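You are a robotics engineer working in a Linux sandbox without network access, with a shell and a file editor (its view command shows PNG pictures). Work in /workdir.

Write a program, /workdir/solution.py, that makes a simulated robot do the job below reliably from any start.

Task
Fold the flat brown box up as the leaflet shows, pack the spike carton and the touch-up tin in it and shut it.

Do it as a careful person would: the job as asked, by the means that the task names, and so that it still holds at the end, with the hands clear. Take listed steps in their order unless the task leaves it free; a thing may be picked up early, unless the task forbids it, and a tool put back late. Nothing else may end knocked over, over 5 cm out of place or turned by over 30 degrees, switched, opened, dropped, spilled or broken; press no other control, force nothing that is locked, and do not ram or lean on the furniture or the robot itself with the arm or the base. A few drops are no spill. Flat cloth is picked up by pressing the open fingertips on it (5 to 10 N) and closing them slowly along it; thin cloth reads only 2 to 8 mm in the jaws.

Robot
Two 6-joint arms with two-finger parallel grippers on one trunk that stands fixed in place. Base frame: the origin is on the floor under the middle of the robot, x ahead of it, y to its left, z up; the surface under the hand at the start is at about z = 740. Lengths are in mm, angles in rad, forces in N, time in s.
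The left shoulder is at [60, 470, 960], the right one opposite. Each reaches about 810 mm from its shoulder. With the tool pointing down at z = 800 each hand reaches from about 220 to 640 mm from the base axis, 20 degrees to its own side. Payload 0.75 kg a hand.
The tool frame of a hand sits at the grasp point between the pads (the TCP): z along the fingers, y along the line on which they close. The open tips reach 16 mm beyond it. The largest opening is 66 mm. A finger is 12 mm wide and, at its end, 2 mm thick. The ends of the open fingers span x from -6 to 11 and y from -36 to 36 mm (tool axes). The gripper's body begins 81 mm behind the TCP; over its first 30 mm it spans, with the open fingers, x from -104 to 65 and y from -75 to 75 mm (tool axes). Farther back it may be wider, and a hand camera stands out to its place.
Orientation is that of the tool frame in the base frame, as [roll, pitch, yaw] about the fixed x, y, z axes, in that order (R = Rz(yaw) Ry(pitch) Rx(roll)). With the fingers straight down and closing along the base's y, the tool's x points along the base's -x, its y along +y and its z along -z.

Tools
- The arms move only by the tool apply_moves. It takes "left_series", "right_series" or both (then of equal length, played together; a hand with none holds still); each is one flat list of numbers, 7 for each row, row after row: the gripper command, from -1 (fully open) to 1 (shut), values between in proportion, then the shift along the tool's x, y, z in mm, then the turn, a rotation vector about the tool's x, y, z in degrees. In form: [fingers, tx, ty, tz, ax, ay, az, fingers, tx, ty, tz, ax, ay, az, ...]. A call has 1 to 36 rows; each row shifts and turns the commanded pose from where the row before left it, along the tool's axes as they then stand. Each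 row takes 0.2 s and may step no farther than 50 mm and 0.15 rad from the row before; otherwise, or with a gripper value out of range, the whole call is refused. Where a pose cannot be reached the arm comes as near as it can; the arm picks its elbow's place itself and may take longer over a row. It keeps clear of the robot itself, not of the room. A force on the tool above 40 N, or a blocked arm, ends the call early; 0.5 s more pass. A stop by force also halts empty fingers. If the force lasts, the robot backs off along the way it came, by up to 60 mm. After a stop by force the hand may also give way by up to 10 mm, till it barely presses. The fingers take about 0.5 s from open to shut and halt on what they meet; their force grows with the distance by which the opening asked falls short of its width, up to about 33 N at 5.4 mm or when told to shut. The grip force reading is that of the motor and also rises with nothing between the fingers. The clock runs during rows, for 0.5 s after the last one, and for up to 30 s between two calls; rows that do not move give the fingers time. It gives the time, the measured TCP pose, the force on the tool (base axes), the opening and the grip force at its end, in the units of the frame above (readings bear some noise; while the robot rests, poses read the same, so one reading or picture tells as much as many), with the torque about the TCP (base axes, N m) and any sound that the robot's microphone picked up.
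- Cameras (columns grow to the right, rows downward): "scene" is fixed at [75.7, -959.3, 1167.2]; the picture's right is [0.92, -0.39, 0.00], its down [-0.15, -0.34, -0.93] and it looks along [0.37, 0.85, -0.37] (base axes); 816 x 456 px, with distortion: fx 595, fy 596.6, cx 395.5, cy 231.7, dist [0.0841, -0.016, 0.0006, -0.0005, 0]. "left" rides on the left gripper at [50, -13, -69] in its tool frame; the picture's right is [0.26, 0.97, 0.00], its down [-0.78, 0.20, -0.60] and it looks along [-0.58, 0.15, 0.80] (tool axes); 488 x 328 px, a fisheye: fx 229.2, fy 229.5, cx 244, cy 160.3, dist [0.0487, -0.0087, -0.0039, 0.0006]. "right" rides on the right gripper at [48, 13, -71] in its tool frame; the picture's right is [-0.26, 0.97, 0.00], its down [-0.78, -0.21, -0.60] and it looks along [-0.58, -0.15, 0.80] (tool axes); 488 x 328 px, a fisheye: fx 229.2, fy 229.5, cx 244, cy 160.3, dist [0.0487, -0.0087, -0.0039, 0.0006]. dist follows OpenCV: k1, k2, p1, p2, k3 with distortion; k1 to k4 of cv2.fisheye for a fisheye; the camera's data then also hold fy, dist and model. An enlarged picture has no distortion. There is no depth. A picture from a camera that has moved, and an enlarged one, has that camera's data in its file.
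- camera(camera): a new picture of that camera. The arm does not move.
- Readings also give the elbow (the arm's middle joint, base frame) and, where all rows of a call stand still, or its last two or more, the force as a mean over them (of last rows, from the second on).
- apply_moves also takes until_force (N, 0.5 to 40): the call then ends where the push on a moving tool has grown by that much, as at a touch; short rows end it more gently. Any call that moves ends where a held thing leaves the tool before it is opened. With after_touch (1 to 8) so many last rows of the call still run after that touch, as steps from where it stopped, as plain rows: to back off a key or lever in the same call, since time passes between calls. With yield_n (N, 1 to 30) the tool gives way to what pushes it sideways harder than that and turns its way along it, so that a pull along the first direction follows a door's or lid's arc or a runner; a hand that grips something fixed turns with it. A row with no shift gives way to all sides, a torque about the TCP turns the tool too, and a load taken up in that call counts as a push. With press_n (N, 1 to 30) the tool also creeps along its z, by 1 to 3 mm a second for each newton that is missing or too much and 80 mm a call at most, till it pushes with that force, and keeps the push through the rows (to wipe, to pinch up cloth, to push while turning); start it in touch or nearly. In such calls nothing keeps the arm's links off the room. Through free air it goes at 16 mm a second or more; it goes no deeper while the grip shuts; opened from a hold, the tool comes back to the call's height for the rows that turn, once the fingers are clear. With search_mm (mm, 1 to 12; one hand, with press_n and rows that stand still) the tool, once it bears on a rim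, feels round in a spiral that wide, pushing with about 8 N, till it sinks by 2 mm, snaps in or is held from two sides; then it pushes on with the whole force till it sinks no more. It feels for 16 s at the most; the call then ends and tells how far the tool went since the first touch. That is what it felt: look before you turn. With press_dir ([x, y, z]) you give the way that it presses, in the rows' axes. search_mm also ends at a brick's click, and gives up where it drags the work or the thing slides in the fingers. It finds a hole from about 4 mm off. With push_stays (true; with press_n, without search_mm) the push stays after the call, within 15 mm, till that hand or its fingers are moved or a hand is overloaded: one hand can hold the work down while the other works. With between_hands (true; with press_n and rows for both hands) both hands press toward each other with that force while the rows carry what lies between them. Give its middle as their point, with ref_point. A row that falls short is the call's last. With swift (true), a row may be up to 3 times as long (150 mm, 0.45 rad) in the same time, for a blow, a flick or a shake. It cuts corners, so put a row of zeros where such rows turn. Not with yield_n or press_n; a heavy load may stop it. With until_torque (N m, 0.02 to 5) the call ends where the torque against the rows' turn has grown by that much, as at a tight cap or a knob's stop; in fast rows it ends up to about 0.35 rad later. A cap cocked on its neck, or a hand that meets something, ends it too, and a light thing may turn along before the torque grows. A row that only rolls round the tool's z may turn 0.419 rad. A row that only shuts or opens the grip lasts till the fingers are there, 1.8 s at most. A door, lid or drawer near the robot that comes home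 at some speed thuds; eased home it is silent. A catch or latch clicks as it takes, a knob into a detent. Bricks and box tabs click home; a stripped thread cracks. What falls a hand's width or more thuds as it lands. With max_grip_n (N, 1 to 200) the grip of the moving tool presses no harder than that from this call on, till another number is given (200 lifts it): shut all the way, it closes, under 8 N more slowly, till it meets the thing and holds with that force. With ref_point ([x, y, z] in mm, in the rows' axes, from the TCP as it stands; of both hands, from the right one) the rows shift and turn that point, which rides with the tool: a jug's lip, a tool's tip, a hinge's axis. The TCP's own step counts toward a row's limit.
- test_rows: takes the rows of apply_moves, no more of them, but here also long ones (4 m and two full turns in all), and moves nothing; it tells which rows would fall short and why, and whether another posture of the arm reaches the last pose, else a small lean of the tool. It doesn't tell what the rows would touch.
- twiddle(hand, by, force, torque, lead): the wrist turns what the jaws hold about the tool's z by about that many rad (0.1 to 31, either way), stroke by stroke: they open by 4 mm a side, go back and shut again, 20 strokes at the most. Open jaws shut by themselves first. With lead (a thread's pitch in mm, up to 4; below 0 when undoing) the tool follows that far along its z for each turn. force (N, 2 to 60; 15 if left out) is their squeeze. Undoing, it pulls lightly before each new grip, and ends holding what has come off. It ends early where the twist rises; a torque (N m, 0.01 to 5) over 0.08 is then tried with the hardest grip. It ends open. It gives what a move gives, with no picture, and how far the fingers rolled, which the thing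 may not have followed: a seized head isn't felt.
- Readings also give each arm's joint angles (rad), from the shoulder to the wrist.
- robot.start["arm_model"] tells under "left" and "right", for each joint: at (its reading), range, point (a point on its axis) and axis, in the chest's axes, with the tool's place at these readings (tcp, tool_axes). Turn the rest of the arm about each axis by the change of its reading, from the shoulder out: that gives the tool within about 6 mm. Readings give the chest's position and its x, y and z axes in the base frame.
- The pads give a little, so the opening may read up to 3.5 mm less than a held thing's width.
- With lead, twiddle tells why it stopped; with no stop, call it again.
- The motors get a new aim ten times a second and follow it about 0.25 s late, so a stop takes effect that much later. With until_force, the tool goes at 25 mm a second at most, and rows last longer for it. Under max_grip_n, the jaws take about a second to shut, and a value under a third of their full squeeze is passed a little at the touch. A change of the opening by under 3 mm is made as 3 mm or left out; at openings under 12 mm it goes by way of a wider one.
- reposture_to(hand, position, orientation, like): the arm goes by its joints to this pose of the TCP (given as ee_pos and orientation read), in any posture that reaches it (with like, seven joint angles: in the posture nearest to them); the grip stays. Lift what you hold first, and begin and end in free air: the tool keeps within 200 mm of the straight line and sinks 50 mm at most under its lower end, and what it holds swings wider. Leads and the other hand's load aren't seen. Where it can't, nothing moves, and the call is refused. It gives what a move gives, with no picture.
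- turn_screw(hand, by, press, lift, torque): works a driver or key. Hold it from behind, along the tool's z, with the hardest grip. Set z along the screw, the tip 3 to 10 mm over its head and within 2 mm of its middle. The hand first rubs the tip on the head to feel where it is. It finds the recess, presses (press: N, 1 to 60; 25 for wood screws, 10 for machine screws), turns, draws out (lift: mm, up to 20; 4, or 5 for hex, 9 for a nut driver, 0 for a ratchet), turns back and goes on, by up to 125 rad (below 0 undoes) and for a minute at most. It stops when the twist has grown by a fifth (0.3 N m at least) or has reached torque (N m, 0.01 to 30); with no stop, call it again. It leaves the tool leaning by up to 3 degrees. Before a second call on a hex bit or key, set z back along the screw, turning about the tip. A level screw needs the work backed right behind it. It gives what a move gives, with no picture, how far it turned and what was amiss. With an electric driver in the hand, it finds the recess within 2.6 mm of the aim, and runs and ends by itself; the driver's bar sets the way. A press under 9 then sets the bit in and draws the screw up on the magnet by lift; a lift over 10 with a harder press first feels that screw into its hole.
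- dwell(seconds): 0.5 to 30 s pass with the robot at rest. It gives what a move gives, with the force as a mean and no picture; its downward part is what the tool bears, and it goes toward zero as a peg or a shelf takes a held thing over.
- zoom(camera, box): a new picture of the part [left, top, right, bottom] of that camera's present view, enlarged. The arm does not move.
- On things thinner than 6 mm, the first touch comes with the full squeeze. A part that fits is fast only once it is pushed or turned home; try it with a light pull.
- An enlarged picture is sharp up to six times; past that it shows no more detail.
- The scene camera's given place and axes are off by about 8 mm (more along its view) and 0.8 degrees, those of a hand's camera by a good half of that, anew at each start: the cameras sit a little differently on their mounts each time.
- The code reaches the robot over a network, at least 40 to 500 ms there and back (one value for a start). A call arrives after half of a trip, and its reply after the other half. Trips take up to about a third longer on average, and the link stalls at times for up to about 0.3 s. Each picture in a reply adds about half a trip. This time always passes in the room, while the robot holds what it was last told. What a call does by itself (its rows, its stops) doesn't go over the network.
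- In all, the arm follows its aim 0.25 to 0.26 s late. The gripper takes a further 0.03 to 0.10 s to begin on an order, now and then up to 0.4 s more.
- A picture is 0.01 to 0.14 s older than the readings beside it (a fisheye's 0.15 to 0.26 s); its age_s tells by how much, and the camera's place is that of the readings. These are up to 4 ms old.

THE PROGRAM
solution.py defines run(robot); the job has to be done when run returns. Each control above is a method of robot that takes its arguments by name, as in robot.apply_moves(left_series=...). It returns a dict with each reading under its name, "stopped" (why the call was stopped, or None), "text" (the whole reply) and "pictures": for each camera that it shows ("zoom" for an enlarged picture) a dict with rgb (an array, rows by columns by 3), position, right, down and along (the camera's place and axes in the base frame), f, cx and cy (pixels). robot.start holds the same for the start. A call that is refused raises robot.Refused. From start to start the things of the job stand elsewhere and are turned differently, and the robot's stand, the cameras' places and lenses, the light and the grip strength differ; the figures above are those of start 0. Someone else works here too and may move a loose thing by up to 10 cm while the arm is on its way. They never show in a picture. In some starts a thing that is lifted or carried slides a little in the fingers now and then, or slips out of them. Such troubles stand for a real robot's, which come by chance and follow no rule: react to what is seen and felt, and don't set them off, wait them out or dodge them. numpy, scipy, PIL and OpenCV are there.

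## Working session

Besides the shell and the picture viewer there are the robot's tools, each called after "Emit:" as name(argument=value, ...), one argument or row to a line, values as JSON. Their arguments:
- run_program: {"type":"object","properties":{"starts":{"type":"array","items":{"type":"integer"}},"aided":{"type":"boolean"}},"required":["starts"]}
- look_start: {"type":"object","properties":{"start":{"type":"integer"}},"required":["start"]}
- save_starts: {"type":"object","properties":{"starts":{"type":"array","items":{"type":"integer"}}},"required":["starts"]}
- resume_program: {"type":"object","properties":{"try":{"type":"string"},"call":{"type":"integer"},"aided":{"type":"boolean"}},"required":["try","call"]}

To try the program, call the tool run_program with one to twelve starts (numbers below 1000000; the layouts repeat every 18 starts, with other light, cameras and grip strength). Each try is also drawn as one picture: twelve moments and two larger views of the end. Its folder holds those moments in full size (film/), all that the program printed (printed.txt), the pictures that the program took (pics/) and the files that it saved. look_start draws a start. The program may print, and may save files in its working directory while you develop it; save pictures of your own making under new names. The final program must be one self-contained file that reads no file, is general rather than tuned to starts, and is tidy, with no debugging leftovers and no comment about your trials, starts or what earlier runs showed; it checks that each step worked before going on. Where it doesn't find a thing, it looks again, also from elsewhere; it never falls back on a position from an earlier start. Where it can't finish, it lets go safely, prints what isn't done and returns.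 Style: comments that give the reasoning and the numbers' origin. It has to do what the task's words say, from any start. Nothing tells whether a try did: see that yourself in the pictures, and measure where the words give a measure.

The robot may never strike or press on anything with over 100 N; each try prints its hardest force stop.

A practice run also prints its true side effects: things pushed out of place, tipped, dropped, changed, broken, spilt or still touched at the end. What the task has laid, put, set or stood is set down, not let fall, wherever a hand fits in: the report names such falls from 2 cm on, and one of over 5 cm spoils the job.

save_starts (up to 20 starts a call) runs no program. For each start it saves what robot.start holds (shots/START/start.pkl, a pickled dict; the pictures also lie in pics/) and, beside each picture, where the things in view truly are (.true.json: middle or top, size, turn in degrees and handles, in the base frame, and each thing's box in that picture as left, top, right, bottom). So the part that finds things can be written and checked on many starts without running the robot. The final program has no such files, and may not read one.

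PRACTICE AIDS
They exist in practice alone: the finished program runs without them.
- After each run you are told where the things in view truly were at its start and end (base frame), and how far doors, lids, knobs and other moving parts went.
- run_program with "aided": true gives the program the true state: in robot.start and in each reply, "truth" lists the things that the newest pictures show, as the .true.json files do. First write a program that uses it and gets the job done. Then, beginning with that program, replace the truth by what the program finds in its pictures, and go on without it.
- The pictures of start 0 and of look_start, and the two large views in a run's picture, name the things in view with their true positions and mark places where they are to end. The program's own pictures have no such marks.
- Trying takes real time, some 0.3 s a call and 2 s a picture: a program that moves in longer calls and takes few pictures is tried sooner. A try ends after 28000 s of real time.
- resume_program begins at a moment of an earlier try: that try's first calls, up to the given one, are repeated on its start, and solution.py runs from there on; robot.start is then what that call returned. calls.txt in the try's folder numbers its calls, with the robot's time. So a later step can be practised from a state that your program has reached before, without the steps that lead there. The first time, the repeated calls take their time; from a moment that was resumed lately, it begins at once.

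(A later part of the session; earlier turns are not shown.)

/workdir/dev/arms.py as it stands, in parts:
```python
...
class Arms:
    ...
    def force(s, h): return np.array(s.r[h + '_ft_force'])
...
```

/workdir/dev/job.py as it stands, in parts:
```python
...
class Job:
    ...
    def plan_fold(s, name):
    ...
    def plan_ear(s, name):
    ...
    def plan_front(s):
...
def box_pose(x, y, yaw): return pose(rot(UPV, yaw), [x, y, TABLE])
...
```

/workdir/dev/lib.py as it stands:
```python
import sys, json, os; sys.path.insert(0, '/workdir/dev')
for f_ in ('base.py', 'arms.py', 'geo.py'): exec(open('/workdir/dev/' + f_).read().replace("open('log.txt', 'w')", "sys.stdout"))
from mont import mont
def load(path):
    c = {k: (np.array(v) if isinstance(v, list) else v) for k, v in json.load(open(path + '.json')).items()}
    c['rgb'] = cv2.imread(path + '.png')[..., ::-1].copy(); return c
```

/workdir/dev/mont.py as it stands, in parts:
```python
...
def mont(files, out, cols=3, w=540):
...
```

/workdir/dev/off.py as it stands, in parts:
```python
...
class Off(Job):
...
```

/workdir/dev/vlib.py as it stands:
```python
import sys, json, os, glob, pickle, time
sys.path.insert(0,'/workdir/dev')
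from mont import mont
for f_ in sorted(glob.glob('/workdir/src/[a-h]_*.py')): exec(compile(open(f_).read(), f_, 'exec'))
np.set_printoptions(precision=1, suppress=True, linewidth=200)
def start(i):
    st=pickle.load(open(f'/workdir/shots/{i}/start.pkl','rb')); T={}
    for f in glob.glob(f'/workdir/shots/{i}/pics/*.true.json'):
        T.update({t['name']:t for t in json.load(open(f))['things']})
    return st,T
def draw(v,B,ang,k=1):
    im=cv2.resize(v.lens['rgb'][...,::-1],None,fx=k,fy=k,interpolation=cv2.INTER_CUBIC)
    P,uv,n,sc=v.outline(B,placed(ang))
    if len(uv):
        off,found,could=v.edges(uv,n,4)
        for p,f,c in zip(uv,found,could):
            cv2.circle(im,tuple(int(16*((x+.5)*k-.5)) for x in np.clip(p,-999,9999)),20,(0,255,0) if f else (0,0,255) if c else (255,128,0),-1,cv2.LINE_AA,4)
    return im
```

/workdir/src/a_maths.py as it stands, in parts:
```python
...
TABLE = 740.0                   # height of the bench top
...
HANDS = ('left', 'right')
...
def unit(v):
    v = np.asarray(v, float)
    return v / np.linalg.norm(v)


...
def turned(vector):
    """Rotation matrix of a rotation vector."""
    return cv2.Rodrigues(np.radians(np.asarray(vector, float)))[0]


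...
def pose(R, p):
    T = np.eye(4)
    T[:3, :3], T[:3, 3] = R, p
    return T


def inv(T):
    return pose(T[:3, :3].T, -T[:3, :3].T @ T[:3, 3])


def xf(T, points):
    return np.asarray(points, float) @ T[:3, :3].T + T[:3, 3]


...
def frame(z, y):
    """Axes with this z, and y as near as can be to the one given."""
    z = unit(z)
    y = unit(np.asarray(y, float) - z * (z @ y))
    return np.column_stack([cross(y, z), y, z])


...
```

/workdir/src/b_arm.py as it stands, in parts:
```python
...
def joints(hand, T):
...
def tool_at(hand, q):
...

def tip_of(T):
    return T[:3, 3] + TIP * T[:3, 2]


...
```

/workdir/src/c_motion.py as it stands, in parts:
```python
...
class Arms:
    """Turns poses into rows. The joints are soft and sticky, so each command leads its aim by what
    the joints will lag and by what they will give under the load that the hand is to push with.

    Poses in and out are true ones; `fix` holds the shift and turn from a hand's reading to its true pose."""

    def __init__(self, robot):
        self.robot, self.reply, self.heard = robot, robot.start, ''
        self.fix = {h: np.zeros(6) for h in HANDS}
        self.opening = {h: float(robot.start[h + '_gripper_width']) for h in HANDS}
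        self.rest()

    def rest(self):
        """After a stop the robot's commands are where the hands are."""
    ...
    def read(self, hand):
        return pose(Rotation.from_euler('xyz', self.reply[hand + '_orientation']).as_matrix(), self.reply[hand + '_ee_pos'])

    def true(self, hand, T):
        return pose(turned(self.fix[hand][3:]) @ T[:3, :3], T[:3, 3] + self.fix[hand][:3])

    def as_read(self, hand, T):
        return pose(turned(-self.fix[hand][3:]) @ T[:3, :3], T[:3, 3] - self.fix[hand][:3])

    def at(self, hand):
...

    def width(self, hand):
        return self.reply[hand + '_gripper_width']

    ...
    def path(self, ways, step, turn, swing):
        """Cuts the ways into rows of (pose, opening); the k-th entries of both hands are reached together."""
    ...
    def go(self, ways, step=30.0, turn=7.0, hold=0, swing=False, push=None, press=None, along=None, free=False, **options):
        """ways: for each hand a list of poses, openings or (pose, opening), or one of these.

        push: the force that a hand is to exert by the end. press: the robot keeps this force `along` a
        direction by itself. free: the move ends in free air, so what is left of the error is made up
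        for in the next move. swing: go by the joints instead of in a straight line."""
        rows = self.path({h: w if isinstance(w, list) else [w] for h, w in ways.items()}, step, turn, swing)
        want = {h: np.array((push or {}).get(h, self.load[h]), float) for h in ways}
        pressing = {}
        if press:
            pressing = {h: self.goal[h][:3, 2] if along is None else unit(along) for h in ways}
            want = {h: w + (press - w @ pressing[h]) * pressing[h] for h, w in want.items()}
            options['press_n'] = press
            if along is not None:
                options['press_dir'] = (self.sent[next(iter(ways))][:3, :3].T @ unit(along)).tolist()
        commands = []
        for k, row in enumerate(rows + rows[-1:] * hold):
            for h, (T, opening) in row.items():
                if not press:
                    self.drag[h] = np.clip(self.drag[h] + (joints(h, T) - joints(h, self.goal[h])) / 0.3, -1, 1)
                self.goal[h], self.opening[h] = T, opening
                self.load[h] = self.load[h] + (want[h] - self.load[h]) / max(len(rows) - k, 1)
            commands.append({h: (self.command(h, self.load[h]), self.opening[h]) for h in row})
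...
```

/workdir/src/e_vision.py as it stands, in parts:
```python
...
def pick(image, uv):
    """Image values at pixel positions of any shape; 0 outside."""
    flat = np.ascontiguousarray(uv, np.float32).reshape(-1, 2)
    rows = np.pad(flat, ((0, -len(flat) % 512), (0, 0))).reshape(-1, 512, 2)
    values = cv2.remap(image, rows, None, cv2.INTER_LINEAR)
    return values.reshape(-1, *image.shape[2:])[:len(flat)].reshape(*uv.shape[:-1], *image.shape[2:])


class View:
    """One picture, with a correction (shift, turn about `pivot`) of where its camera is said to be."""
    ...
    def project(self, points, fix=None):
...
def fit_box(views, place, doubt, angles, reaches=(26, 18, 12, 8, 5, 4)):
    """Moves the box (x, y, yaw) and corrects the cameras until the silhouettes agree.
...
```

```bash
cd /workdir; for f in e18 e21 e28 e29 e30 e31; do echo "### $f"; cat dev/$f.py; done; cat dev/mk.sh dev/show.sh dev/last.sh dev/mont.py dev/off.py dev/rec.py
```

```text
### e18
def run(robot):
    try: work(robot)
    except (Trouble, RuntimeError) as e: log('TROUBLE', e)
def work(robot):
    J = Job(robot); A = J.A
    near, far = ('L', 'R') if J.B[0, 0] > 0 else ('R', 'L')
    J.fold('side' + near, (415, -85, 9, 0))
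    J.fold('side' + far, (370, -125, 4, 0))
    A.save('s1')
    for n in ('bear' + near, 'bear' + far, 'fear' + near, 'fear' + far): J.ear(n, (372, -3, 0, 0))
    look(A, J.at(0, 0, 30), 130)
    A.save('s2')
    J.front((380, -20, 0, 0))
### e21
def run(robot):
    try: work(robot)
    except (Trouble, RuntimeError) as e: log('TROUBLE', e)
def work(robot):
    J = Job(robot, '/workdir/dev/s5.pkl'); A = J.A; s = J
    st = (405, -88, 0, 211)
    s.slide(*st)
    s.fold('wingR', st, 14, ((6, 4), (9, 16)))
    s.fold('wingL', st, 14, ((6, 4), (9, 16)))
    s.fold('flap', st, 15, ((6, 4), (9, 4), (12, 20)))
    s.travel({h: s.park(h) for h in SIDES}, {h: -1 for h in SIDES}); A.rep('end', [])
    look(A, s.at(0, 150, 20), 130)
    A.save('s6')
### e28
def run(robot):
    try: work(robot)
    except (Trouble, RuntimeError) as e: log('TROUBLE', e)
def work(robot):
    J = Job(robot, ('060', 273)); A = J.A; s = J
    h, o = 'right', 'left'; W = 66; Y = s.B[:3, 1]
    on = lambda b, l, r: xf(placed({'back': b, 'lid': l})['lid'], [0, 134.6 + r, -1])
    best = (-1e9,)
    for flip in (1, -1):
        for u in (0, 25):
            K = lambda p, flip=flip, u=u: s.B @ finger(np.add(p, [u, 0, 0]), lean([0, -1], 38), [0, -1, 0], flip, W)
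            m = min(ease(h, K(p)) for p in (on(39, 6, 130), on(90, 12, 55), on(90, 58, 55), on(90, 90, 50))); log(flip, u, m)
            if m - u / 10 > best[0]: best = (m - u / 10, K)
    K = best[1]; best = (-1e9,)
    for flip in (1, -1):
        P = lambda y, z, t, flip=flip: s.B @ tip_pose([0, y - 2, z], lean([0, 1], t), [0, flip, 0])
        m = min(ease(o, P(*p)) for p in ((-84, 44, 45), (-110, 64, 20), (-66, 54, 20))); log(flip, m)
        if m > best[0]: best = (m, P)
    P = best[1]
    s.go(**{h: moved(A.aim[h], s.B[:3, :3] @ [0, 40, -15])})
    s.go(**{h: (K(on(39, 6, 135) + [0, 30, -20]), -1), o: (P(-110, 100, 45), 1)}, swing=True, step=20, learn=True)
    s.go(**{o: P(-105, 42, 45)}, step=10, learn=True); s.go(**{o: P(-85, 42, 45)}, step=5, learn=True); A.rep('ready')
    s.go(**{h: [K(on(*k)) for k in ((45, 7, 135), (60, 8, 130), (74, 9, 120), (86, 11, 85), (90, 16, 65), (90, 28, 62), (90, 42, 60))]}, step=6, hold=3, learn=True); A.rep('close')
    s.go(**{h: [K(on(90, l, 58)) for l in (52, 64)]}, step=3, hold=8, learn=True); A.rep('close')
    s.go(**{o: [P(-100, 42, 45)]}, step=3, learn=True); A.rep('free')
    s.go(**{o: [P(-125, 50, 45), P(-112, 64, 20)]}, step=10, learn=True); s.go(**{o: P(-110, 64, 20)}, learn=True); A.rep('up')
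    look(A, s.at(0, 0, 60), 110)
    back = lambda: (s.tip(h) - s.at(0, 0)) @ Y + 33 * cs(38)[0] - 83
    for y in (-90, -78, -70, -66):
        s.go(**{o: P(y + min(back(), 8), 64, 20)}, step=3, hold=2, learn=True); A.rep('tuck %.1f' % back())
    look(A, s.at(0, 0, 60), 110)
    top = A.aim[h]; T = A.aim[o]
    for k in (5, 10, 14, 17):
        s.go(**{o: rise(T, -min(k, 8)), h: rise(top, -k)}, step=2, hold=2, learn=True); A.rep('down')
    look(A, s.at(0, 0, 60), 110)
    s.go(**{o: [P(-75, 66, 20), P(-100, 80, 20), P(-100, 110, 20), P(-45, 110, 20)]}, step=8, learn=True); A.rep('off')
    s.go(**{o: P(-45, 80, 20)}, step=6)
    for N in (3, 6): s.go(**{o: [A.aim[o]] * 3}, press=N, along=-UPV, hold=14); A.rep('press', [o])
    s.go(**{h: moved(A.aim[h], s.B[:3, :3] @ [0, 40, 50])}, push={h: [0, 0, 0]}, step=8); A.rep('rear off', [])
    s.release(o); A.rep('end', [])
    s.go(**{o: rise(A.aim[o], 60)}, hold=10); A.rep('end', [])
    for k in range(2): robot.dwell(seconds=30); look(A, s.at(0, 0, 60), 110); A.rep('later', [])
### e29
def run(robot):
    try: work(robot)
    except (Trouble, RuntimeError) as e: log('TROUBLE', e)
def work(robot):
    J = Job(robot, ('054', 190)); A = J.A; s = J
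    h, o = 'left', 'right'; Y = s.B[:3, 1]
    on = lambda t, out=0, z=36: xf(s.B @ placed({'tray': t})['floor'], [0, -83 - out, z])
    ts = (0, 45, 90)
    leans = lambda d, tilts: [(t, np.degrees(np.arctan2(d[1], d[0])) + a) for t in tilts for a in (-30, -15, 0, 15, 30)]
    pts = [card(s.B, {**s.ang, 'tray': t, 'back': t}) for t in ts]
    m, R = poker(h, [on(t) for t in ts], None, pts, leans=leans(Y, (38,)), skip=4); log('worker', m, R[:, 2], R[:, 1])
    P = lambda *k: pose(R, on(*k) - TIP * R[:, 2])
    S = np.vstack([body(h, P(t), 0) for t in ts]); p = s.at(0, 116, 3)
    m, Rh = poker(o, [p], [S], [np.vstack(pts)], leans=leans(-Y, (24, 36, 44))); log('holder', m, Rh[:, 2], Rh[:, 1])
    Hd = pose(Rh, p - TIP * Rh[:, 2])
    s.travel({h: P(0, 20), o: rise(Hd, 22)}, {h: 1, o: 1}); s.hold(o, 18); A.rep('ready')
    s.go(**{h: P(0, 3)}, step=5, learn=True); A.rep('near')
    s.go(**{h: [A.aim[h]] * 3}, press=5, along=Y, hold=4); A.rep('touch')
    for t in range(15, 91, 15):
        c, n = cs(t - 7.5 + 12)
        s.go(**{h: moved(A.aim[h], on(t) - on(t - 15))}, press=6, along=c * Y - n * UPV, push={h: 1.5 * (n * Y + c * UPV)}, step=5); A.rep('t %d' % t)
    s.go(**{h: A.aim[h]}, press=6, along=-UPV, hold=15); A.rep('held')
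    look(A, s.at(0, 80, 80), 130)
    for t in (75, 60, 45):
        c, n = cs(t + 7.5 + 12)
        s.go(**{h: moved(A.aim[h], on(t) - on(t + 15))}, press=3, along=c * Y - n * UPV, push={h: [0, 0, 0]}, step=7); A.rep('t %d' % t)
    s.go(**{h: moved(A.aim[h], 30 * (UPV - Y))}, push={h: [0, 0, 0]}, step=8); A.rep('off')
    s.release(o); A.rep('rest')
    look(A, s.at(0, 80, 80), 130)
### e30
def run(robot):
    try: work(robot)
    except (Trouble, RuntimeError) as e: log('TROUBLE', e)
def work(robot):
    J = Job(robot, ('063', 212)); A = J.A; s = J
    s.ang = {**{n: 90 for n in PANELS}, 'bearL': 80, 'bearR': 80, 'back': 36, 'tray': 36, 'lid': 0, 'wingL': 0, 'wingR': 0, 'flap': 0}
    h, o = 'left', 'right'; Y = s.B[:3, 1]; t0 = 36
    best = (-1e9,)
    for sx in (1, -1):
        for flip in (1, -1):
            for a in (0, 18):
                G = tip_pose([sx * 85, -30, 35], lean([0, 1], a), [flip, 0, 0])
                P = lambda t, G=G: s.B @ placed({'tray': t})['floor'] @ G
                m = min(ease(h, P(t)) for t in (0, t0)); log(sx, flip, a, m)
                if m > best[0]: best = (m, P)
    P = best[1]
    s.travel({h: P(t0) @ pose(np.eye(3), [0, 0, -35]), o: s.park(o)}, {h: -1, o: -1})
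    s.go(**{h: P(t0)}, step=10, learn=True); A.rep('at', [h])
    s.go(**{h: [1]}, hold=3); A.rep('grip %.1f' % A.r[h + '_gripper_width'], [h])
    for t in (24, 12, 0): s.go(**{h: P(t)}, step=8, turn=4, learn=True); A.rep('t %d' % t, [h])
    s.go(**{h: [-1]}, hold=3); A.rep('open', [h])
    s.go(**{h: rise(A.aim[h], 50)}); A.rep('up', [h]); s.look()
    look(A, s.at(0, 40, 50), 130)
    m, R = poker(h, [s.at(0, -76, 54)], None, [card(s.B, s.ang)], skip=4, leans=[(0, 0), (12, 0)]); log(m, R[:, 2], R[:, 1])
    Q = lambda z: pose(R, s.at(0, -77, z) - TIP * R[:, 2])
    s.travel({h: Q(70)}, {h: 1}); A.rep('over', [h])
    for N in (3, 10, 16): s.go(**{h: [A.aim[h]] * 3}, press=N, along=-UPV, hold=8); A.rep('press %d' % N, [h])
    s.release(h); A.rep('rel', [h])
    for k in range(2): robot.dwell(seconds=30); look(A, s.at(0, 0, 60), 110); A.rep('later', [])
### e31
def run(robot):
    try: work(robot)
    except (Trouble, RuntimeError) as e: log('TROUBLE', e)
def work(robot):
    J = Job(robot, ('065', 232)); A = J.A; s = J
    s.ang = {**{n: 90 for n in PANELS}, 'bearL': 80, 'bearR': 80, 'back': 33, 'tray': 0, 'lid': 0, 'wingL': 0, 'wingR': 0, 'flap': 0}
    h, o = 'left', 'right'; Y = s.B[:3, 1]
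    best = (-1e9,)
    for flip in (1, -1):
        P = lambda y, z, flip=flip: s.B @ tip_pose([0, y, z], lean([0, 1], 42), [0, flip, 0])
        m = ease(h, P(-60, 55)); log(flip, m)
        if m > best[0]: best = (m, P)
    P = best[1]
    s.travel({h: P(-60, 72)}, {h: 1}); A.rep('over', [h])
    for N in (3, 6, 9, 12, 16): s.go(**{h: [A.aim[h]] * 3}, press=N, along=-UPV, hold=8 + 6 * (N == 3)); A.rep('press %d' % N, [h])
    look(A, s.at(0, -60, 50), 70)
    s.release(h); A.rep('rel', [h])
    for k in range(2): robot.dwell(seconds=30); look(A, s.at(0, -60, 50), 70); A.rep('later', [])
    A.mark()
#!/bin/bash
cd /workdir/dev; cat "$@" > ../solution.py; python3 -m py_compile ../solution.py
#!/bin/bash
/workdir/dev/last.sh ${1:-1} 2 800 2>&1 | sed -E 's/,74[12]\) y/)/; s/ t0//' | sed -E "s/ (${X:-NONE})=-?[0-9]+//g"
#!/bin/bash
# last.sh [n runs] [cols] [width]: logs of the newest runs and montage of their pictures
ds=$(ls -d /workdir/runs/*/ | sort | tail -${1:-1}); f=""
for d in $ds; do echo $d; cat $d/log.txt | cut -c1-${W:-220}; grep -A30 Traceback $d/printed.txt; f="$f $(ls $d/pics/*.png | grep -v /000_)"; done
[ -n "$(echo $f)" ] && python3 /workdir/dev/mont.py ${2:-3} ${3:-520} $f
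import sys, glob, cv2, numpy as np
def mont(files, out, cols=3, w=540):
    ims=[cv2.imread(f) if isinstance(f,str) else f for f in files]
    ims=[cv2.resize(i,(w,int(i.shape[0]*w/i.shape[1])),interpolation=cv2.INTER_AREA if i.shape[1]>w else cv2.INTER_CUBIC) for i in ims]
    for i,f in zip(ims,files):
        if isinstance(f,str): cv2.putText(i,f.split('/')[-1][:-4],(3,14),0,0.5,(0,255,255),1)
    rows=[]
    for a in range(0,len(ims),cols):
        r=ims[a:a+cols]; h=max(i.shape[0] for i in r)
        r=[np.pad(i,((0,h-i.shape[0]),(0,0),(0,0))) for i in r]+[np.zeros((h,w,3),np.uint8)]*(cols-len(r))
        rows.append(np.hstack(r))
    m=np.vstack(rows); m=(255*(m/255.)**0.7).astype(np.uint8)
    cv2.imwrite(out,m)
if __name__=='__main__':
    mont(sys.argv[3:], '/tmp/m.png', int(sys.argv[1]), int(sys.argv[2]))
exec(open('/workdir/dev/lib.py').read()); exec(open('/workdir/dev/job.py').read())
class Off(Job):
    def __init__(s, B, ang): s.B = B; s.ang = ang
TRAY = dict(sideL=90, sideR=90, fearL=90, fearR=90, bearL=80, bearR=80, front=90, top=90, inner=90)
"""rec.py RUN FROM TO: measured tips, commanded offsets and the true box per call"""
exec(open('/workdir/dev/lib.py').read())
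import glob
R=pickle.load(open(glob.glob('/workdir/runs/%s*/rec.pkl'%sys.argv[1])[-1],'rb'))
for n,cmd,aim,r in R:
    if int(sys.argv[2])<=n<=int(sys.argv[3]):
        b=[t for t in r.get('truth') or [] if t['name']=='flat brown box']; o='%d '%n
        for h in SIDES:
            T=pose(Rot.from_euler('xyz',r[h+'_orientation']).as_matrix(),r[h+'_ee_pos']); p=xf(T,[0,0,16])
            o+='%s %s c%s F%s '%(h[0],I(p-[0,0,740]),I(xf(cmd[h],[0,0,16])-p),I(r[h+'_ft_force']))
        print(o,(I(b[0]['centre']),b[0]['yaw']) if b else '')
```

View /workdir/start0/pics/000_scene.png

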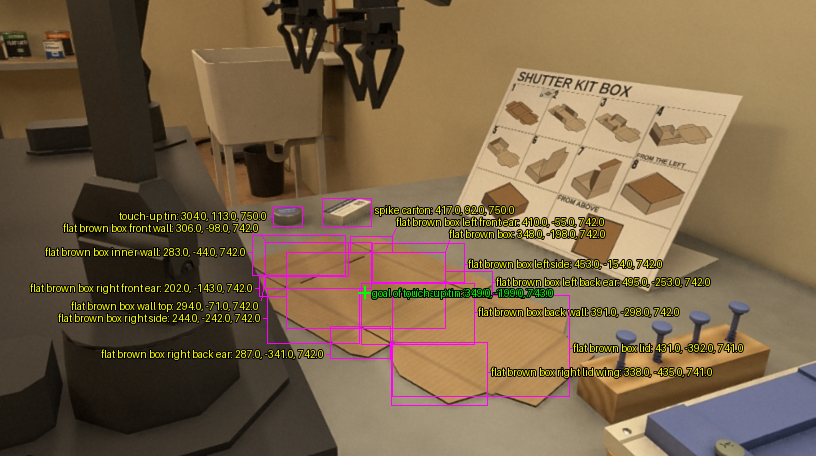

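```bash
cd /workdir; cat /tmp/v6.py; ls /tmp/*.py; python3 - <<'E'
import sys; sys.path.insert(0,'dev')
from vlib import *
st,T=start(1)
print(st.keys()); print(st['pictures']['left'].keys())
for k,v in T.items(): print(k, {a:b for a,b in v.items() if a not in('name','box')})
E
```

```text
exec(open('/workdir/dev/vlib.py').read())
ims=[]
for d in sorted(glob.glob('/workdir/runs/069*')):
    b,out=pickle.load(open(d+'/data.pkl','rb'))
    for h in HANDS:
        L=[o for o in out if o[0]==h]; m=np.max([o[2]['rgb'] for o in L[::4]],0).astype(np.uint8)
        T=L[0][1]; v=View(h,L[0][2],T[:3,3],np.zeros(6),[1]*6,(0,0))
        print(h,xf(inv(T),v.T[:3,3]),[ (L[0][2][k]) for k in ('f','cx','cy')])
        k=3; im=cv2.resize(m[70:200,120:380,::-1],None,fx=k,fy=k,interpolation=cv2.INTER_CUBIC)
        for p in v.project(xf(T,[[x,y,16] for x in (-4,8) for y in (-33,33)])):
            cv2.circle(im,(int((p[0]-120+.5)*k),int((p[1]-70+.5)*k)),3,(0,0,255),-1)
        ims.append(im)
mont(ims,'/tmp/m.png',2,780)
/tmp/b.py
/tmp/chk.py
/tmp/g.py
/tmp/g2.py
/tmp/map.py
/tmp/map2.py
/tmp/map3.py
/tmp/map4.py
/tmp/map5.py
/tmp/p.py
/tmp/r.py
/tmp/r2.py
/tmp/top.py
/tmp/top3.py
/tmp/v1.py
/tmp/v2.py
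/tmp/v3.py
/tmp/v4.py
/tmp/v5.py
/tmp/v6.py
dict_keys(['stopped', 'text', 't', 'left_ee_pos', 'left_orientation', 'left_ft_force', 'left_torque', 'left_gripper_width', 'left_grip_force', 'left_joint angles', 'left_elbow', 'right_ee_pos', 'right_orientation', 'right_ft_force', 'right_torque', 'right_gripper_width', 'right_grip_force', 'right_joint angles', 'right_elbow', 'chest position', 'chest axes', 'pictures', 'arm_model'])
dict_keys(['position', 'right', 'down', 'along', 'f', 'cx', 'cy', 'fy', 'dist', 'model', 'age_s', 'rgb'])
flat brown box {'centre': [442.0, -162.0, 741.0], 'size': [173.0, 163.0, 3.0], 'yaw': -18.0, 'tilt': 0, 'foot_top_z': [740.0, 743.0]}
spike carton {'centre': [582.0, 164.0, 752.0], 'size': [95.0, 50.0, 20.0], 'yaw': -159.0, 'tilt': 2, 'foot_top_z': [740.0, 764.0]}
flat brown box inside {'top': [443.0, -161.0, 743.0], 'size': [146.0, 126.0], 'yaw': -18.0}
touch-up tin {'centre': [325.0, 137.0, 750.0], 'size': [54.0, 54.0, 21.0], 'yaw': 159.0, 'tilt': 0, 'foot_top_z': [740.0, 761.0]}
flat brown box left side {'centre': [335.0, -127.0, 741.0], 'moves': 'turns', 'axis': [0.31, 0.95, 0.0], 'pivot': [360.0, -135.0, 741.0], 'now': -0.0, 'shut_open': [90.0, 0.0]}
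flat brown box left front ear {'centre': [301.0, -229.0, 741.0], 'handles': [[304.0, -254.0, 741.0]], 'moves': 'turns', 'axis': [-0.95, 0.31, 0.0], 'pivot': [310.0, -201.0, 741.0], 'now': -0.0, 'shut_open': [90.0, 0.0]}
flat brown box front wall {'centre': [408.0, -265.0, 741.0], 'moves': 'turns', 'axis': [-0.95, 0.31, 0.0], 'pivot': [417.0, -240.0, 741.0], 'now': -0.0, 'shut_open': [90.0, 0.0]}
flat brown box wall top {'centre': [399.0, -293.0, 741.0], 'moves': 'turns', 'axis': [-0.95, 0.31, 0.0], 'pivot': [400.0, -290.0, 741.0], 'now': 0.0, 'shut_open': [90.0, 0.0]}
flat brown box inner wall {'centre': [390.0, -321.0, 741.0], 'handles': [[384.0, -339.0, 741.0]], 'moves': 'turns', 'axis': [-0.95, 0.31, 0.0], 'pivot': [398.0, -297.0, 741.0], 'now': 0.0, 'shut_open': [90.0, 0.0]}
flat brown box left back ear {'centre': [368.0, -25.0, 741.0], 'handles': [[385.0, -7.0, 741.0]], 'moves': 'turns', 'axis': [0.95, -0.31, 0.0], 'pivot': [358.0, -52.0, 741.0], 'now': 0.0, 'shut_open': [90.0, 0.0]}
flat brown box back wall {'centre': [476.0, -59.0, 741.0], 'moves': 'turns', 'axis': [0.95, -0.31, 0.0], 'pivot': [468.0, -85.0, 741.0], 'now': 0.0, 'shut_open': [90.0, 0.0]}
flat brown box right side {'centre': [550.0, -197.0, 741.0], 'moves': 'turns', 'axis': [-0.31, -0.95, 0.0], 'pivot': [524.0, -189.0, 741.0], 'now': 0.0, 'shut_open': [90.0, 0.0]}
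flat brown box right front ear {'centre': [516.0, -300.0, 741.0], 'handles': [[505.0, -320.0, 741.0]], 'moves': 'turns', 'axis': [-0.95, 0.31, 0.0], 'pivot': [526.0, -272.0, 741.0], 'now': 0.0, 'shut_open': [90.0, 0.0]}
flat brown box right back ear {'centre': [583.0, -95.0, 741.0], 'handles': [[586.0, -72.0, 741.0]], 'moves': 'turns', 'axis': [0.95, -0.31, 0.0], 'pivot': [575.0, -123.0, 741.0], 'now': 0.0, 'shut_open': [90.0, 0.0]}
flat brown box left lid wing {'centre': [412.0, 74.0, 741.0], 'handles': [[400.0, 91.0, 741.0]], 'moves': 'turns', 'axis': [0.31, 0.95, 0.0], 'pivot': [430.0, 64.0, 741.0], 'now': 0.0, 'shut_open': [90.0, 0.0]}
flat brown box lid {'centre': [508.0, 39.0, 741.0], 'moves': 'turns', 'axis': [0.95, -0.31, 0.0], 'pivot': [484.0, -34.0, 741.0], 'now': 0.0, 'shut_open': [90.0, 0.0]}
```

```bash
cd /workdir; cat /tmp/top3.py; cat /tmp/map5.py; python3 - <<'E'
import sys; sys.path.insert(0,'dev')
from vlib import *
for i in range(36):
    st,T=start(i)
    f=lambda n:(T[n]['centre'],T[n]['yaw']) if n in T else None
    print(i,T['flat brown box']['foot_top_z'],f('flat brown box'),f('spike carton'),f('touch-up tin'), [n for n in T if 'box' not in n and n not in('spike carton','touch-up tin')], st['chest position'])
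E
```

```text
exec(open('/workdir/dev/lib.py').read())
def top(c,z=740,s=2.5):
    X,Y=np.meshgrid(np.arange(850,100,-s),np.arange(480,-720,-s),indexing='ij')
    P=np.c_[X.ravel(),Y.ravel(),np.full(X.size,z)]
    uv=project(c,P).astype(np.float32); uv[(P-c['position'])@c['along']<30]=-9
    uv=uv.reshape(*X.shape,2)
    return cv2.remap(c['rgb'],uv[...,0],uv[...,1],cv2.INTER_LINEAR)
rows=[]
for i in (2,12,17):
    st=pickle.load(open(f'/workdir/shots/{i}/start.pkl','rb'))
    rows.append(np.hstack([cv2.resize(st['pictures'][k]['rgb'],(480,300)) for k in ('scene','left','right')]))
    print(st['left_ee_pos'],st['right_ee_pos'],st['pictures']['scene']['position'])
cv2.imwrite('/tmp/m.png',np.vstack(rows)[...,::-1])
for i in range(18):
    st=pickle.load(open(f'/workdir/shots/{i}/start.pkl','rb'))
    print(i,st['left_ee_pos'],st['right_ee_pos'],np.array(st['pictures']['scene']['position']),st['chest position'] if 'chest position' in st else '', st['pictures']['scene']['f'])
print(st.keys())
exec(open('/workdir/dev/off.py').read())
from multiprocessing import Pool
def f(a):
    x,y,yaw=a
    B=box_pose(x,y,yaw+180)@pose(np.eye(3),[0,-211,0]); out=[]
    for t in (0,46):
      for n,ang in (('wingR',{}),('wingL',{'wingR':100}),('flap',{'wingR':100,'wingL':100})):
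        m,p=Off(B,{**TRAY,**ang,'tray':t,'back':t}).plan_fold(n); out.append('%4.0f%s'%(m,p[0][0] if p else '-'))
    return '%s %s'%(a,' '.join(out))
with Pool(2) as P:
    for r in P.imap(f,[(x,y,yaw) for yaw in (0,12) for x in (380,405) for y in (-200,-160,-125,-88,-40)]): print(r)
0 [740.0, 743.0] ([348.0, -198.0, 742.0], -157.0) ([417.0, 92.0, 750.0], 35.0) ([304.0, 113.0, 750.0], -9.0) [] [0.1, -0.2, 960.0]
1 [740.0, 743.0] ([442.0, -162.0, 741.0], -18.0) ([582.0, 164.0, 752.0], -159.0) ([325.0, 137.0, 750.0], 159.0) [] [-0.0, -0.1, 960.0]
2 [740.0, 743.0] ([415.0, -198.0, 741.0], 19.0) ([338.0, 221.0, 750.0], -23.0) ([308.0, 45.0, 753.0], 28.0) [] [-0.0, -0.1, 960.0]
3 [740.0, 743.0] ([442.0, 9.0, 742.0], -164.0) ([620.0, 271.0, 750.0], 24.0) ([347.0, 264.0, 750.0], 120.0) [] [0.0, -0.2, 960.1]
4 [740.0, 743.0] ([428.0, -48.0, 741.0], 39.0) ([625.0, 221.0, 750.0], 93.0) ([354.0, 295.0, 750.0], -46.0) [] [0.0, -0.1, 960.0]
5 [740.0, 743.0] ([474.0, -116.0, 742.0], -177.0) ([405.0, 150.0, 750.0], -43.0) ([600.0, 105.0, 750.0], -175.0) [] [-0.0, 0.1, 959.8]
6 [740.0, 743.0] ([457.0, -54.0, 742.0], 16.0) ([315.0, 187.0, 753.0], -82.0) ([631.0, 266.0, 750.0], 34.0) [] [-0.0, 0.0, 959.9]
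7 [740.0, 743.0] ([457.0, -117.0, 742.0], 137.0) ([465.0, 167.0, 750.0], 102.0) ([336.0, 133.0, 750.0], -59.0) [] [-0.0, -0.1, 959.8]
8 [740.0, 743.0] ([413.0, -267.0, 742.0], 44.0) ([475.0, 124.0, 750.0], 147.0) ([355.0, 104.0, 750.0], -42.0) [] [0.0, -0.0, 959.9]
9 [740.0, 743.0] ([413.0, -128.0, 742.0], -146.0) ([411.0, 212.0, 750.0], -16.0) ([294.0, 108.0, 750.0], 169.0) [] [0.1, -0.2, 960.0]
10 [740.0, 743.0] ([515.0, -237.0, 742.0], 2.0) ([329.0, 101.0, 750.0], 56.0) ([479.0, 228.0, 750.0], 146.0) [] [0.0, 0.1, 960.0]
11 [740.0, 743.0] ([312.0, -172.0, 742.0], 7.0) ([496.0, 125.0, 750.0], 173.0) ([405.0, 221.0, 750.0], 28.0) [] [0.1, 0.0, 960.1]
12 [740.0, 743.0] ([441.0, -44.0, 742.0], -161.0) ([459.0, 231.0, 750.0], -81.0) ([345.0, 231.0, 750.0], 29.0) ['leaflet'] [-0.1, 0.0, 960.0]
13 [740.0, 743.0] ([497.0, -245.0, 742.0], 162.0) ([501.0, 64.0, 750.0], -11.0) ([382.0, 119.0, 750.0], 70.0) [] [0.1, 0.0, 959.8]
14 [740.0, 743.0] ([418.0, -67.0, 742.0], 175.0) ([605.0, 207.0, 750.0], 147.0) ([421.0, 228.0, 750.0], -140.0) [] [-0.0, -0.0, 960.1]
15 [740.0, 743.0] ([475.0, -125.0, 742.0], 137.0) ([363.0, 158.0, 750.0], 54.0) ([296.0, -12.0, 750.0], -54.0) [] [0.0, 0.1, 959.9]
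16 [740.0, 743.0] ([546.0, -244.0, 741.0], 30.0) ([340.0, 25.0, 753.0], -114.0) ([454.0, 131.0, 750.0], -137.0) ['blue spike'] [-0.1, 0.0, 960.0]
17 [740.0, 743.0] ([482.0, -186.0, 742.0], 169.0) ([564.0, 74.0, 750.0], 19.0) ([375.0, 83.0, 750.0], 42.0) [] [-0.0, 0.2, 959.9]
18 [740.0, 743.0] ([348.0, -198.0, 742.0], -157.0) ([417.0, 92.0, 750.0], 35.0) ([304.0, 113.0, 750.0], -9.0) [] [-0.1, 0.0, 960.0]
19 [740.0, 743.0] ([442.0, -162.0, 741.0], -18.0) ([582.0, 164.0, 752.0], -159.0) ([325.0, 137.0, 750.0], 159.0) [] [0.0, -0.1, 959.9]
20 [740.0, 743.0] ([415.0, -198.0, 741.0], 19.0) ([338.0, 221.0, 750.0], -23.0) ([308.0, 45.0, 753.0], 28.0) [] [-0.0, -0.0, 960.0]
21 [740.0, 743.0] ([442.0, 9.0, 742.0], -164.0) ([620.0, 271.0, 750.0], 24.0) ([347.0, 264.0, 750.0], 120.0) [] [-0.1, 0.0, 959.9]
22 [740.0, 743.0] ([428.0, -48.0, 741.0], 39.0) ([624.0, 221.0, 750.0], 93.0) ([354.0, 295.0, 750.0], -46.0) [] [0.1, -0.0, 960.0]
23 [740.0, 743.0] ([474.0, -116.0, 742.0], -177.0) ([405.0, 150.0, 750.0], -43.0) ([600.0, 105.0, 750.0], -175.0) [] [0.0, 0.1, 960.0]
24 [740.0, 743.0] ([457.0, -54.0, 742.0], 17.0) ([315.0, 187.0, 753.0], -82.0) ([631.0, 266.0, 750.0], 34.0) [] [0.2, -0.0, 960.0]
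25 [740.0, 743.0] ([457.0, -117.0, 742.0], 137.0) ([465.0, 167.0, 750.0], 102.0) ([336.0, 133.0, 750.0], -59.0) [] [-0.1, 0.0, 960.0]
26 [740.0, 743.0] ([413.0, -267.0, 742.0], 44.0) ([475.0, 124.0, 750.0], 147.0) ([355.0, 104.0, 750.0], -42.0) [] [-0.0, 0.0, 959.9]
27 [740.0, 743.0] ([413.0, -128.0, 742.0], -146.0) ([411.0, 212.0, 750.0], -16.0) ([294.0, 108.0, 750.0], 169.0) [] [0.0, 0.0, 959.8]
28 [740.0, 743.0] ([515.0, -238.0, 742.0], 2.0) ([329.0, 101.0, 750.0], 56.0) ([479.0, 228.0, 750.0], 146.0) ['blue spike'] [0.1, 0.0, 960.1]
29 [740.0, 743.0] ([312.0, -172.0, 742.0], 7.0) ([496.0, 125.0, 750.0], 173.0) ([405.0, 221.0, 750.0], 28.0) [] [0.1, 0.1, 959.8]
30 [740.0, 743.0] ([441.0, -44.0, 742.0], -161.0) ([459.0, 231.0, 750.0], -81.0) ([345.0, 231.0, 750.0], 29.0) [] [-0.0, -0.2, 960.1]
31 [740.0, 743.0] ([497.0, -245.0, 742.0], 162.0) ([501.0, 64.0, 750.0], -11.0) ([382.0, 119.0, 750.0], 70.0) [] [0.1, 0.0, 960.0]
32 [740.0, 743.0] ([418.0, -67.0, 742.0], 175.0) ([605.0, 207.0, 750.0], 147.0) ([421.0, 228.0, 750.0], -140.0) [] [-0.0, 0.2, 960.0]
33 [740.0, 743.0] ([475.0, -125.0, 742.0], 137.0) ([363.0, 158.0, 750.0], 54.0) ([296.0, -12.0, 750.0], -54.0) [] [0.1, -0.2, 960.0]
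34 [740.0, 743.0] ([546.0, -244.0, 741.0], 30.0) ([340.0, 25.0, 753.0], -114.0) ([454.0, 131.0, 750.0], -137.0) ['blue spike'] [-0.1, 0.1, 960.1]
35 [740.0, 743.0] ([482.0, -186.0, 742.0], 169.0) ([564.0, 74.0, 750.0], 19.0) ([375.0, 83.0, 750.0], 42.0) ['blue spike'] [0.0, -0.0, 959.9]
```

```bash
cd /workdir; cat > /tmp/v7.py <<'E'
exec(open('/workdir/dev/vlib.py').read())
ims=[]
for i in (1,2,7,11,20,33):
    st,T=start(i)
    for h in HANDS:
        p=st['pictures'][h]
        ims.append(cv2.resize(p['rgb'][85:205,110:390,::-1],None,fx=2,fy=2,interpolation=cv2.INTER_CUBIC))
mont(ims,'/tmp/m.png',3,520)
E
python3 /tmp/v7.py
```

```text
(no output)
```

View /tmp/m.png

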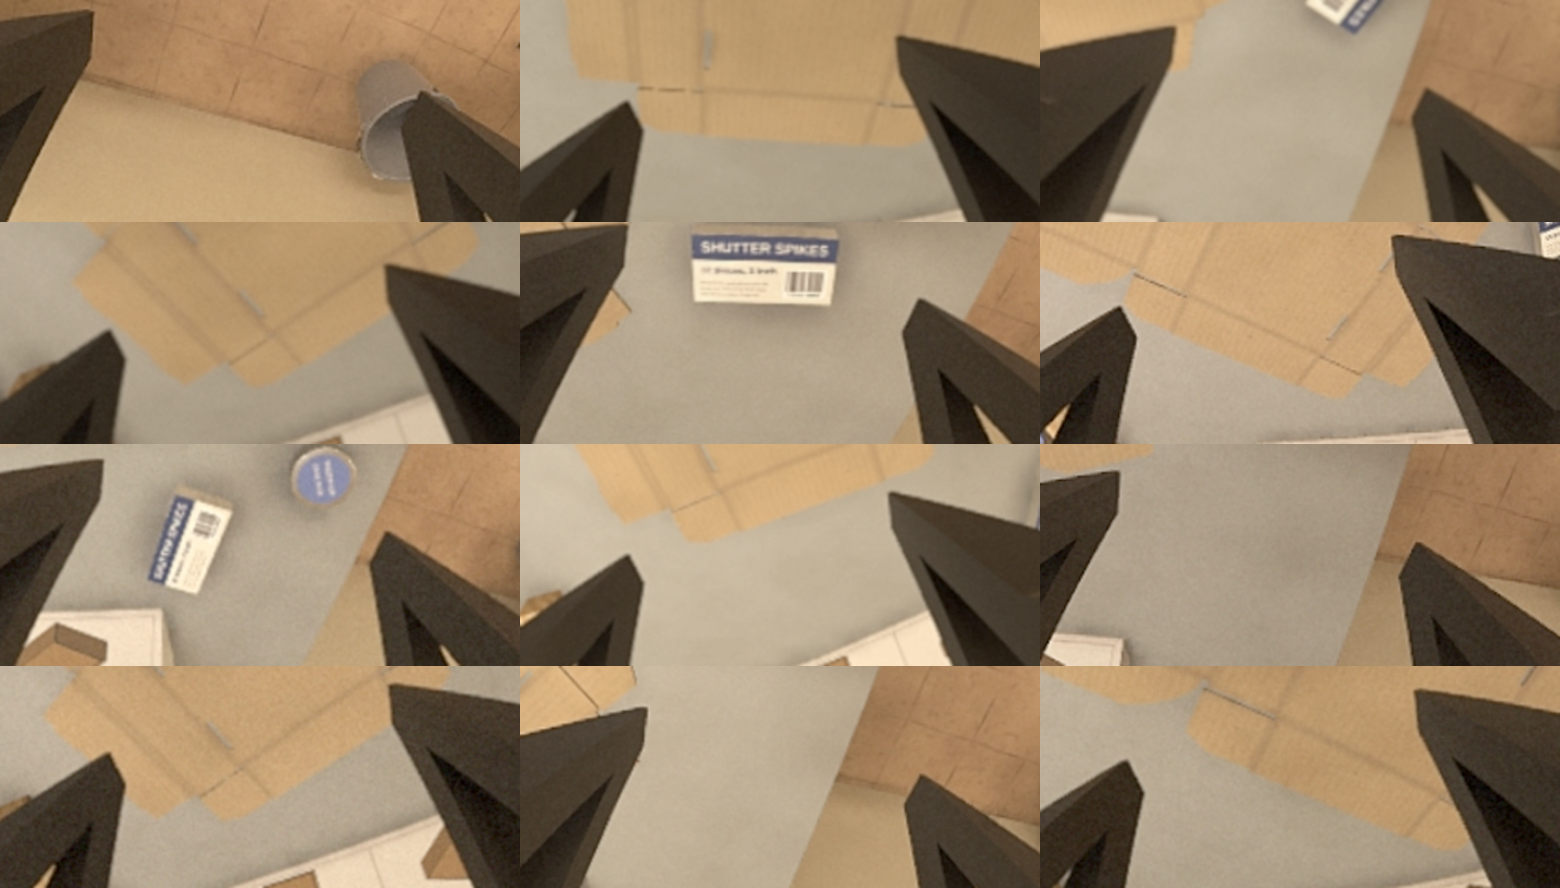

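```bash
cd /workdir; cat > /tmp/v8.py <<'E'
exec(open('/workdir/dev/vlib.py').read())
from scipy.optimize import least_squares
def corners(rgbs, guess):
    grey = np.max([cv2.GaussianBlur(r.astype(np.float32).mean(2),(0,0),0.6) for r in rgbs], 0)
    out=[]
    for (u,v),way in zip(guess,((0.5,-0.87),(-0.35,-0.94))):
        x0,y0=int(u)-40,int(v)-35
        patch=cv2.resize(grey[y0:y0+80,x0:x0+80],None,fx=4,fy=4,interpolation=cv2.INTER_LINEAR)
        lo,hi=np.percentile(patch,[4,60])
        n,lab,st,_=cv2.connectedComponentsWithStats((patch<0.6*lo+0.4*hi).astype(np.uint8))
        pts=np.argwhere(lab==1+st[1:,4].argmax())[:,::-1]
        d=pts@way
        out.append((pts[d>d.max()-1].mean(0)+.5)/4-.5+(x0,y0))
    return np.array(out)
data={h:[] for h in HANDS}
for i in range(36):
    st,T=start(i)
    for h in HANDS:
        p=st['pictures'][h]
        Tt=pose(Rotation.from_euler('xyz',st[h+'_orientation']).as_matrix(),st[h+'_ee_pos'])
        v=View(h,p,Tt[:3,3],np.zeros(6),[1]*6,(0,0))
        g=v.project(xf(Tt,[[8,-33,16],[8,33,16]]))
        c=corners([p['rgb']],g)
        data[h].append((v,Tt,c,g))
for h in HANDS:
    print(h,'cam',np.mean([xf(inv(T),v.T[:3,3]) for v,T,c,g in data[h]],0),np.std([xf(inv(T),v.T[:3,3]) for v,T,c,g in data[h]],0))
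    D=np.array([(c-g).ravel() for v,T,c,g in data[h]]); print(np.median(D,0),D.std(0))
    S=[]
    for v,T,c,g in data[h]:
        r=least_squares(lambda s:(v.project(xf(T,np.array([[8,-33,16],[8,33,16]])+s))-c).ravel(),np.zeros(3))
        S.append(np.r_[r.x,r.fun,xf(inv(T),v.T[:3,3])])
    S=np.array(S); print(np.median(S,0),S.std(0)); print(S[[4,22,9,27,0,18,1,19]])
E
python3 /tmp/v8.py
```

```text
left cam [ 48.  -12.7 -70.9] [0.6 0.3 0.7]
[-0.6 -0.9 -1.5 -0.8] [7.2 7.4 9.3 6.8]
[  0.8  -0.5  -1.   -0.    0.2   0.1  -0.2  48.  -12.7 -71.1] [4.7 2.7 6.5 0.3 1.7 0.6 1.8 0.6 0.3 0.7]
[[  5.5   4.5 -11.2   0.1  -0.4  -0.1   0.4  48.2 -12.8 -70.9]
 [ -2.9   0.7  12.1   0.   -0.2  -0.1   0.2  47.  -12.  -69.1]
 [ -2.5   0.8  -1.8  -0.    0.1   0.   -0.1  47.5 -12.6 -71.1]
 [ -3.1  -2.8   4.8  -0.1   0.3   0.1  -0.3  47.7 -12.6 -71.3]
 [  0.9  -2.7  11.   -0.1   0.3   0.1  -0.3  49.4 -13.4 -69.5]
 [  4.6  -0.2  -4.1  -0.1   0.5   0.2  -0.5  47.7 -12.3 -71.5]
 [  9.   -0.9 -14.7   0.   -0.1  -0.    0.1  48.2 -12.6 -71. ]
 [ -4.8  -2.6   1.   -0.1   0.5   0.1  -0.5  48.  -13.  -71.4]]
right cam [ 48.2  12.8 -70.5] [0.7 0.6 0.4]
[-1.6 -2.3  1.8 -5. ] [7.2 7.3 6.  8.5]
[  2.6   0.6  -0.4  -0.1  -0.5   0.1   0.5  48.1  12.9 -70.6] [4.3 2.5 3.9 0.1 0.4 0.1 0.4 0.7 0.6 0.4]
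[[ -2.9   1.4   2.   -0.   -0.2   0.    0.1  48.7  12.9 -70.6]
 [ -3.2  -2.4   4.2  -0.4  -1.3   0.3   1.2  48.4  12.2 -70.5]
 [  3.9   0.5   1.9   0.    0.1  -0.   -0.1  47.6  13.2 -70.9]
 [ 12.9   4.1  -1.9   0.    0.   -0.   -0.   51.   14.1 -68.6]
 [  4.3   1.2  -5.5  -0.2  -0.8   0.2   0.8  48.1  13.3 -70.6]
 [  0.3   1.6   4.9  -0.3  -0.9   0.2   0.9  48.1  13.3 -70.3]
 [ -1.9  -1.    0.1  -0.2  -0.6   0.1   0.6  48.2  13.1 -70.6]
 [ -5.6   2.8   2.8  -0.2  -0.7   0.1   0.7  47.8  12.2 -70.6]]
```

```bash
cd /workdir
python3 - <<'E'
import re
s=open('/workdir/src/c_motion.py').read()
s=s.replace('''    Poses in and out are true ones; `fix` holds the shift and turn from a hand's reading to its true pose."""
''','''    Poses and forces, in and out, are true ones in `frame`, which is the box's; `offset` holds how far
    each joint truly stands from its reading."""
''')
s=s.replace("self.fix = {h: np.zeros(6) for h in HANDS}","self.frame, self.offset = np.eye(4), {h: np.zeros(6) for h in HANDS}")
s=s.replace('''        return pose(turned(self.fix[hand][3:]) @ T[:3, :3], T[:3, 3] + self.fix[hand][:3])
''','''        return inv(self.frame) @ bent(hand, T, self.offset[hand])
''')
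s=s.replace('''        return pose(turned(-self.fix[hand][3:]) @ T[:3, :3], T[:3, 3] - self.fix[hand][:3])
''','''        return bent(hand, self.frame @ T, -self.offset[hand])
''')
s=s.replace('''        want = {h: np.array((push or {}).get(h, self.load[h]), float) for h in ways}
        pressing = {}
        if press:
            pressing = {h: self.goal[h][:3, 2] if along is None else unit(along) for h in ways}
''','''        want = {h: self.frame[:3, :3] @ push[h] if h in (push or ()) else self.load[h] for h in ways}
        pressing = {}
        if press:
            along = None if along is None else self.frame[:3, :3] @ unit(along)
            pressing = {h: self.goal[h][:3, 2] if along is None else along for h in ways}
''')
s=s.replace(".T @ unit(along)).tolist()",".T @ along).tolist()")
s=s.replace('''    def width(self, hand):''','''    def force(self, hand):
        """The force that the hand is meant to exert."""
        return self.frame[:3, :3].T @ self.load[hand]

    def width(self, hand):''')
open('/workdir/src/c_motion.py','w').write(s)
s=open('/workdir/src/b_arm.py').read()
s=s.replace('''def tip_of(T):''','''def bent(hand, T, change):
    """The pose T after this change of the joints."""
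    q = joints(hand, T)
    return tool_at(hand, q + change) @ inv(tool_at(hand, q)) @ T


def tip_of(T):''')
open('/workdir/src/b_arm.py','w').write(s)
E
python3 - <<'E'
exec(open('/workdir/dev/off.py').read())
import time
for f,a,ang in ((lambda o:o.plan_fold('sideL'),(415,-85,189),{}),(lambda o:o.plan_fold('sideR'),(370,-125,184),{'sideL':90}),(lambda o:o.plan_ear('bearL'),(372,-3,180),{'sideL':90,'sideR':90}),(lambda o:o.plan_front(),(380,-20,180),{'sideL':90,'sideR':90})):
    t=time.time(); m,p=f(Off(box_pose(*a),ang)); print(m,p and p[0],time.time()-t)
E
```

```text
-15 None 0.12326192855834961
-7.667113387523841 right 0.27867603302001953
29.510504397721906 right 0.8112401962280273
19.598533010083997 left 5.631165027618408
```

```bash
cd /workdir; cat > /tmp/v9.py <<'E'
exec(open('/workdir/dev/vlib.py').read())
s=3.0
X,Y=np.meshgrid(np.arange(760,140,-s),np.arange(500,-660,-s),indexing='ij')
P=np.stack([X,Y,np.full(X.shape,TABLE)],-1)
ims=[]
for i in range(18):
    st,T=start(i); b=T['flat brown box']; true=np.array([*b['centre'][:2],b['yaw']])
    vs=[]
    for n in ('scene','left','right'):
        piv=[420,-50,TABLE] if n=='scene' else st[n+'_ee_pos']
        try: vs.append(View(n,st['pictures'][n],piv,np.zeros(6),[10,10,10,1,1,1] if n=='scene' else [7,7,7,3,3,3]))
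        except Exception as e: pass
    _,q=fit_box(vs,true,[.1,.1,.1],{},(40,26,18,12,8,5,4))
    out=np.zeros(X.shape+(3,),np.float32); w=np.zeros(X.shape,np.float32)+1e-6
    for v,(g,n) in zip(vs,q):
        if g<0.6 or n<30: continue
        uv=v.project(P); k=pick(v.known,uv)*(1 if v.name=='scene' else 0.6)
        out+=pick(v.lens['rgb'].astype(np.float32),uv)*k[...,None]; w+=k
    im=np.ascontiguousarray((out/w[...,None]).astype(np.uint8)[...,::-1])
    for y in range(-600,501,100): cv2.line(im,(int((500-y)/s),0),(int((500-y)/s),im.shape[0] if y in(0,300,-300) else 6),(0,255,255),1)
    for x in (200,400,600): cv2.line(im,(0,int((760-x)/s)),(im.shape[1] if x==600 else 8,int((760-x)/s)),(0,255,255),1)
    cv2.putText(im,str(i),(12,22),0,0.6,(255,255,255),2)
    ims.append(im)
mont(ims,'/tmp/m.png',4,387)
E
python3 /tmp/v9.py
```

```text
(no output)
```

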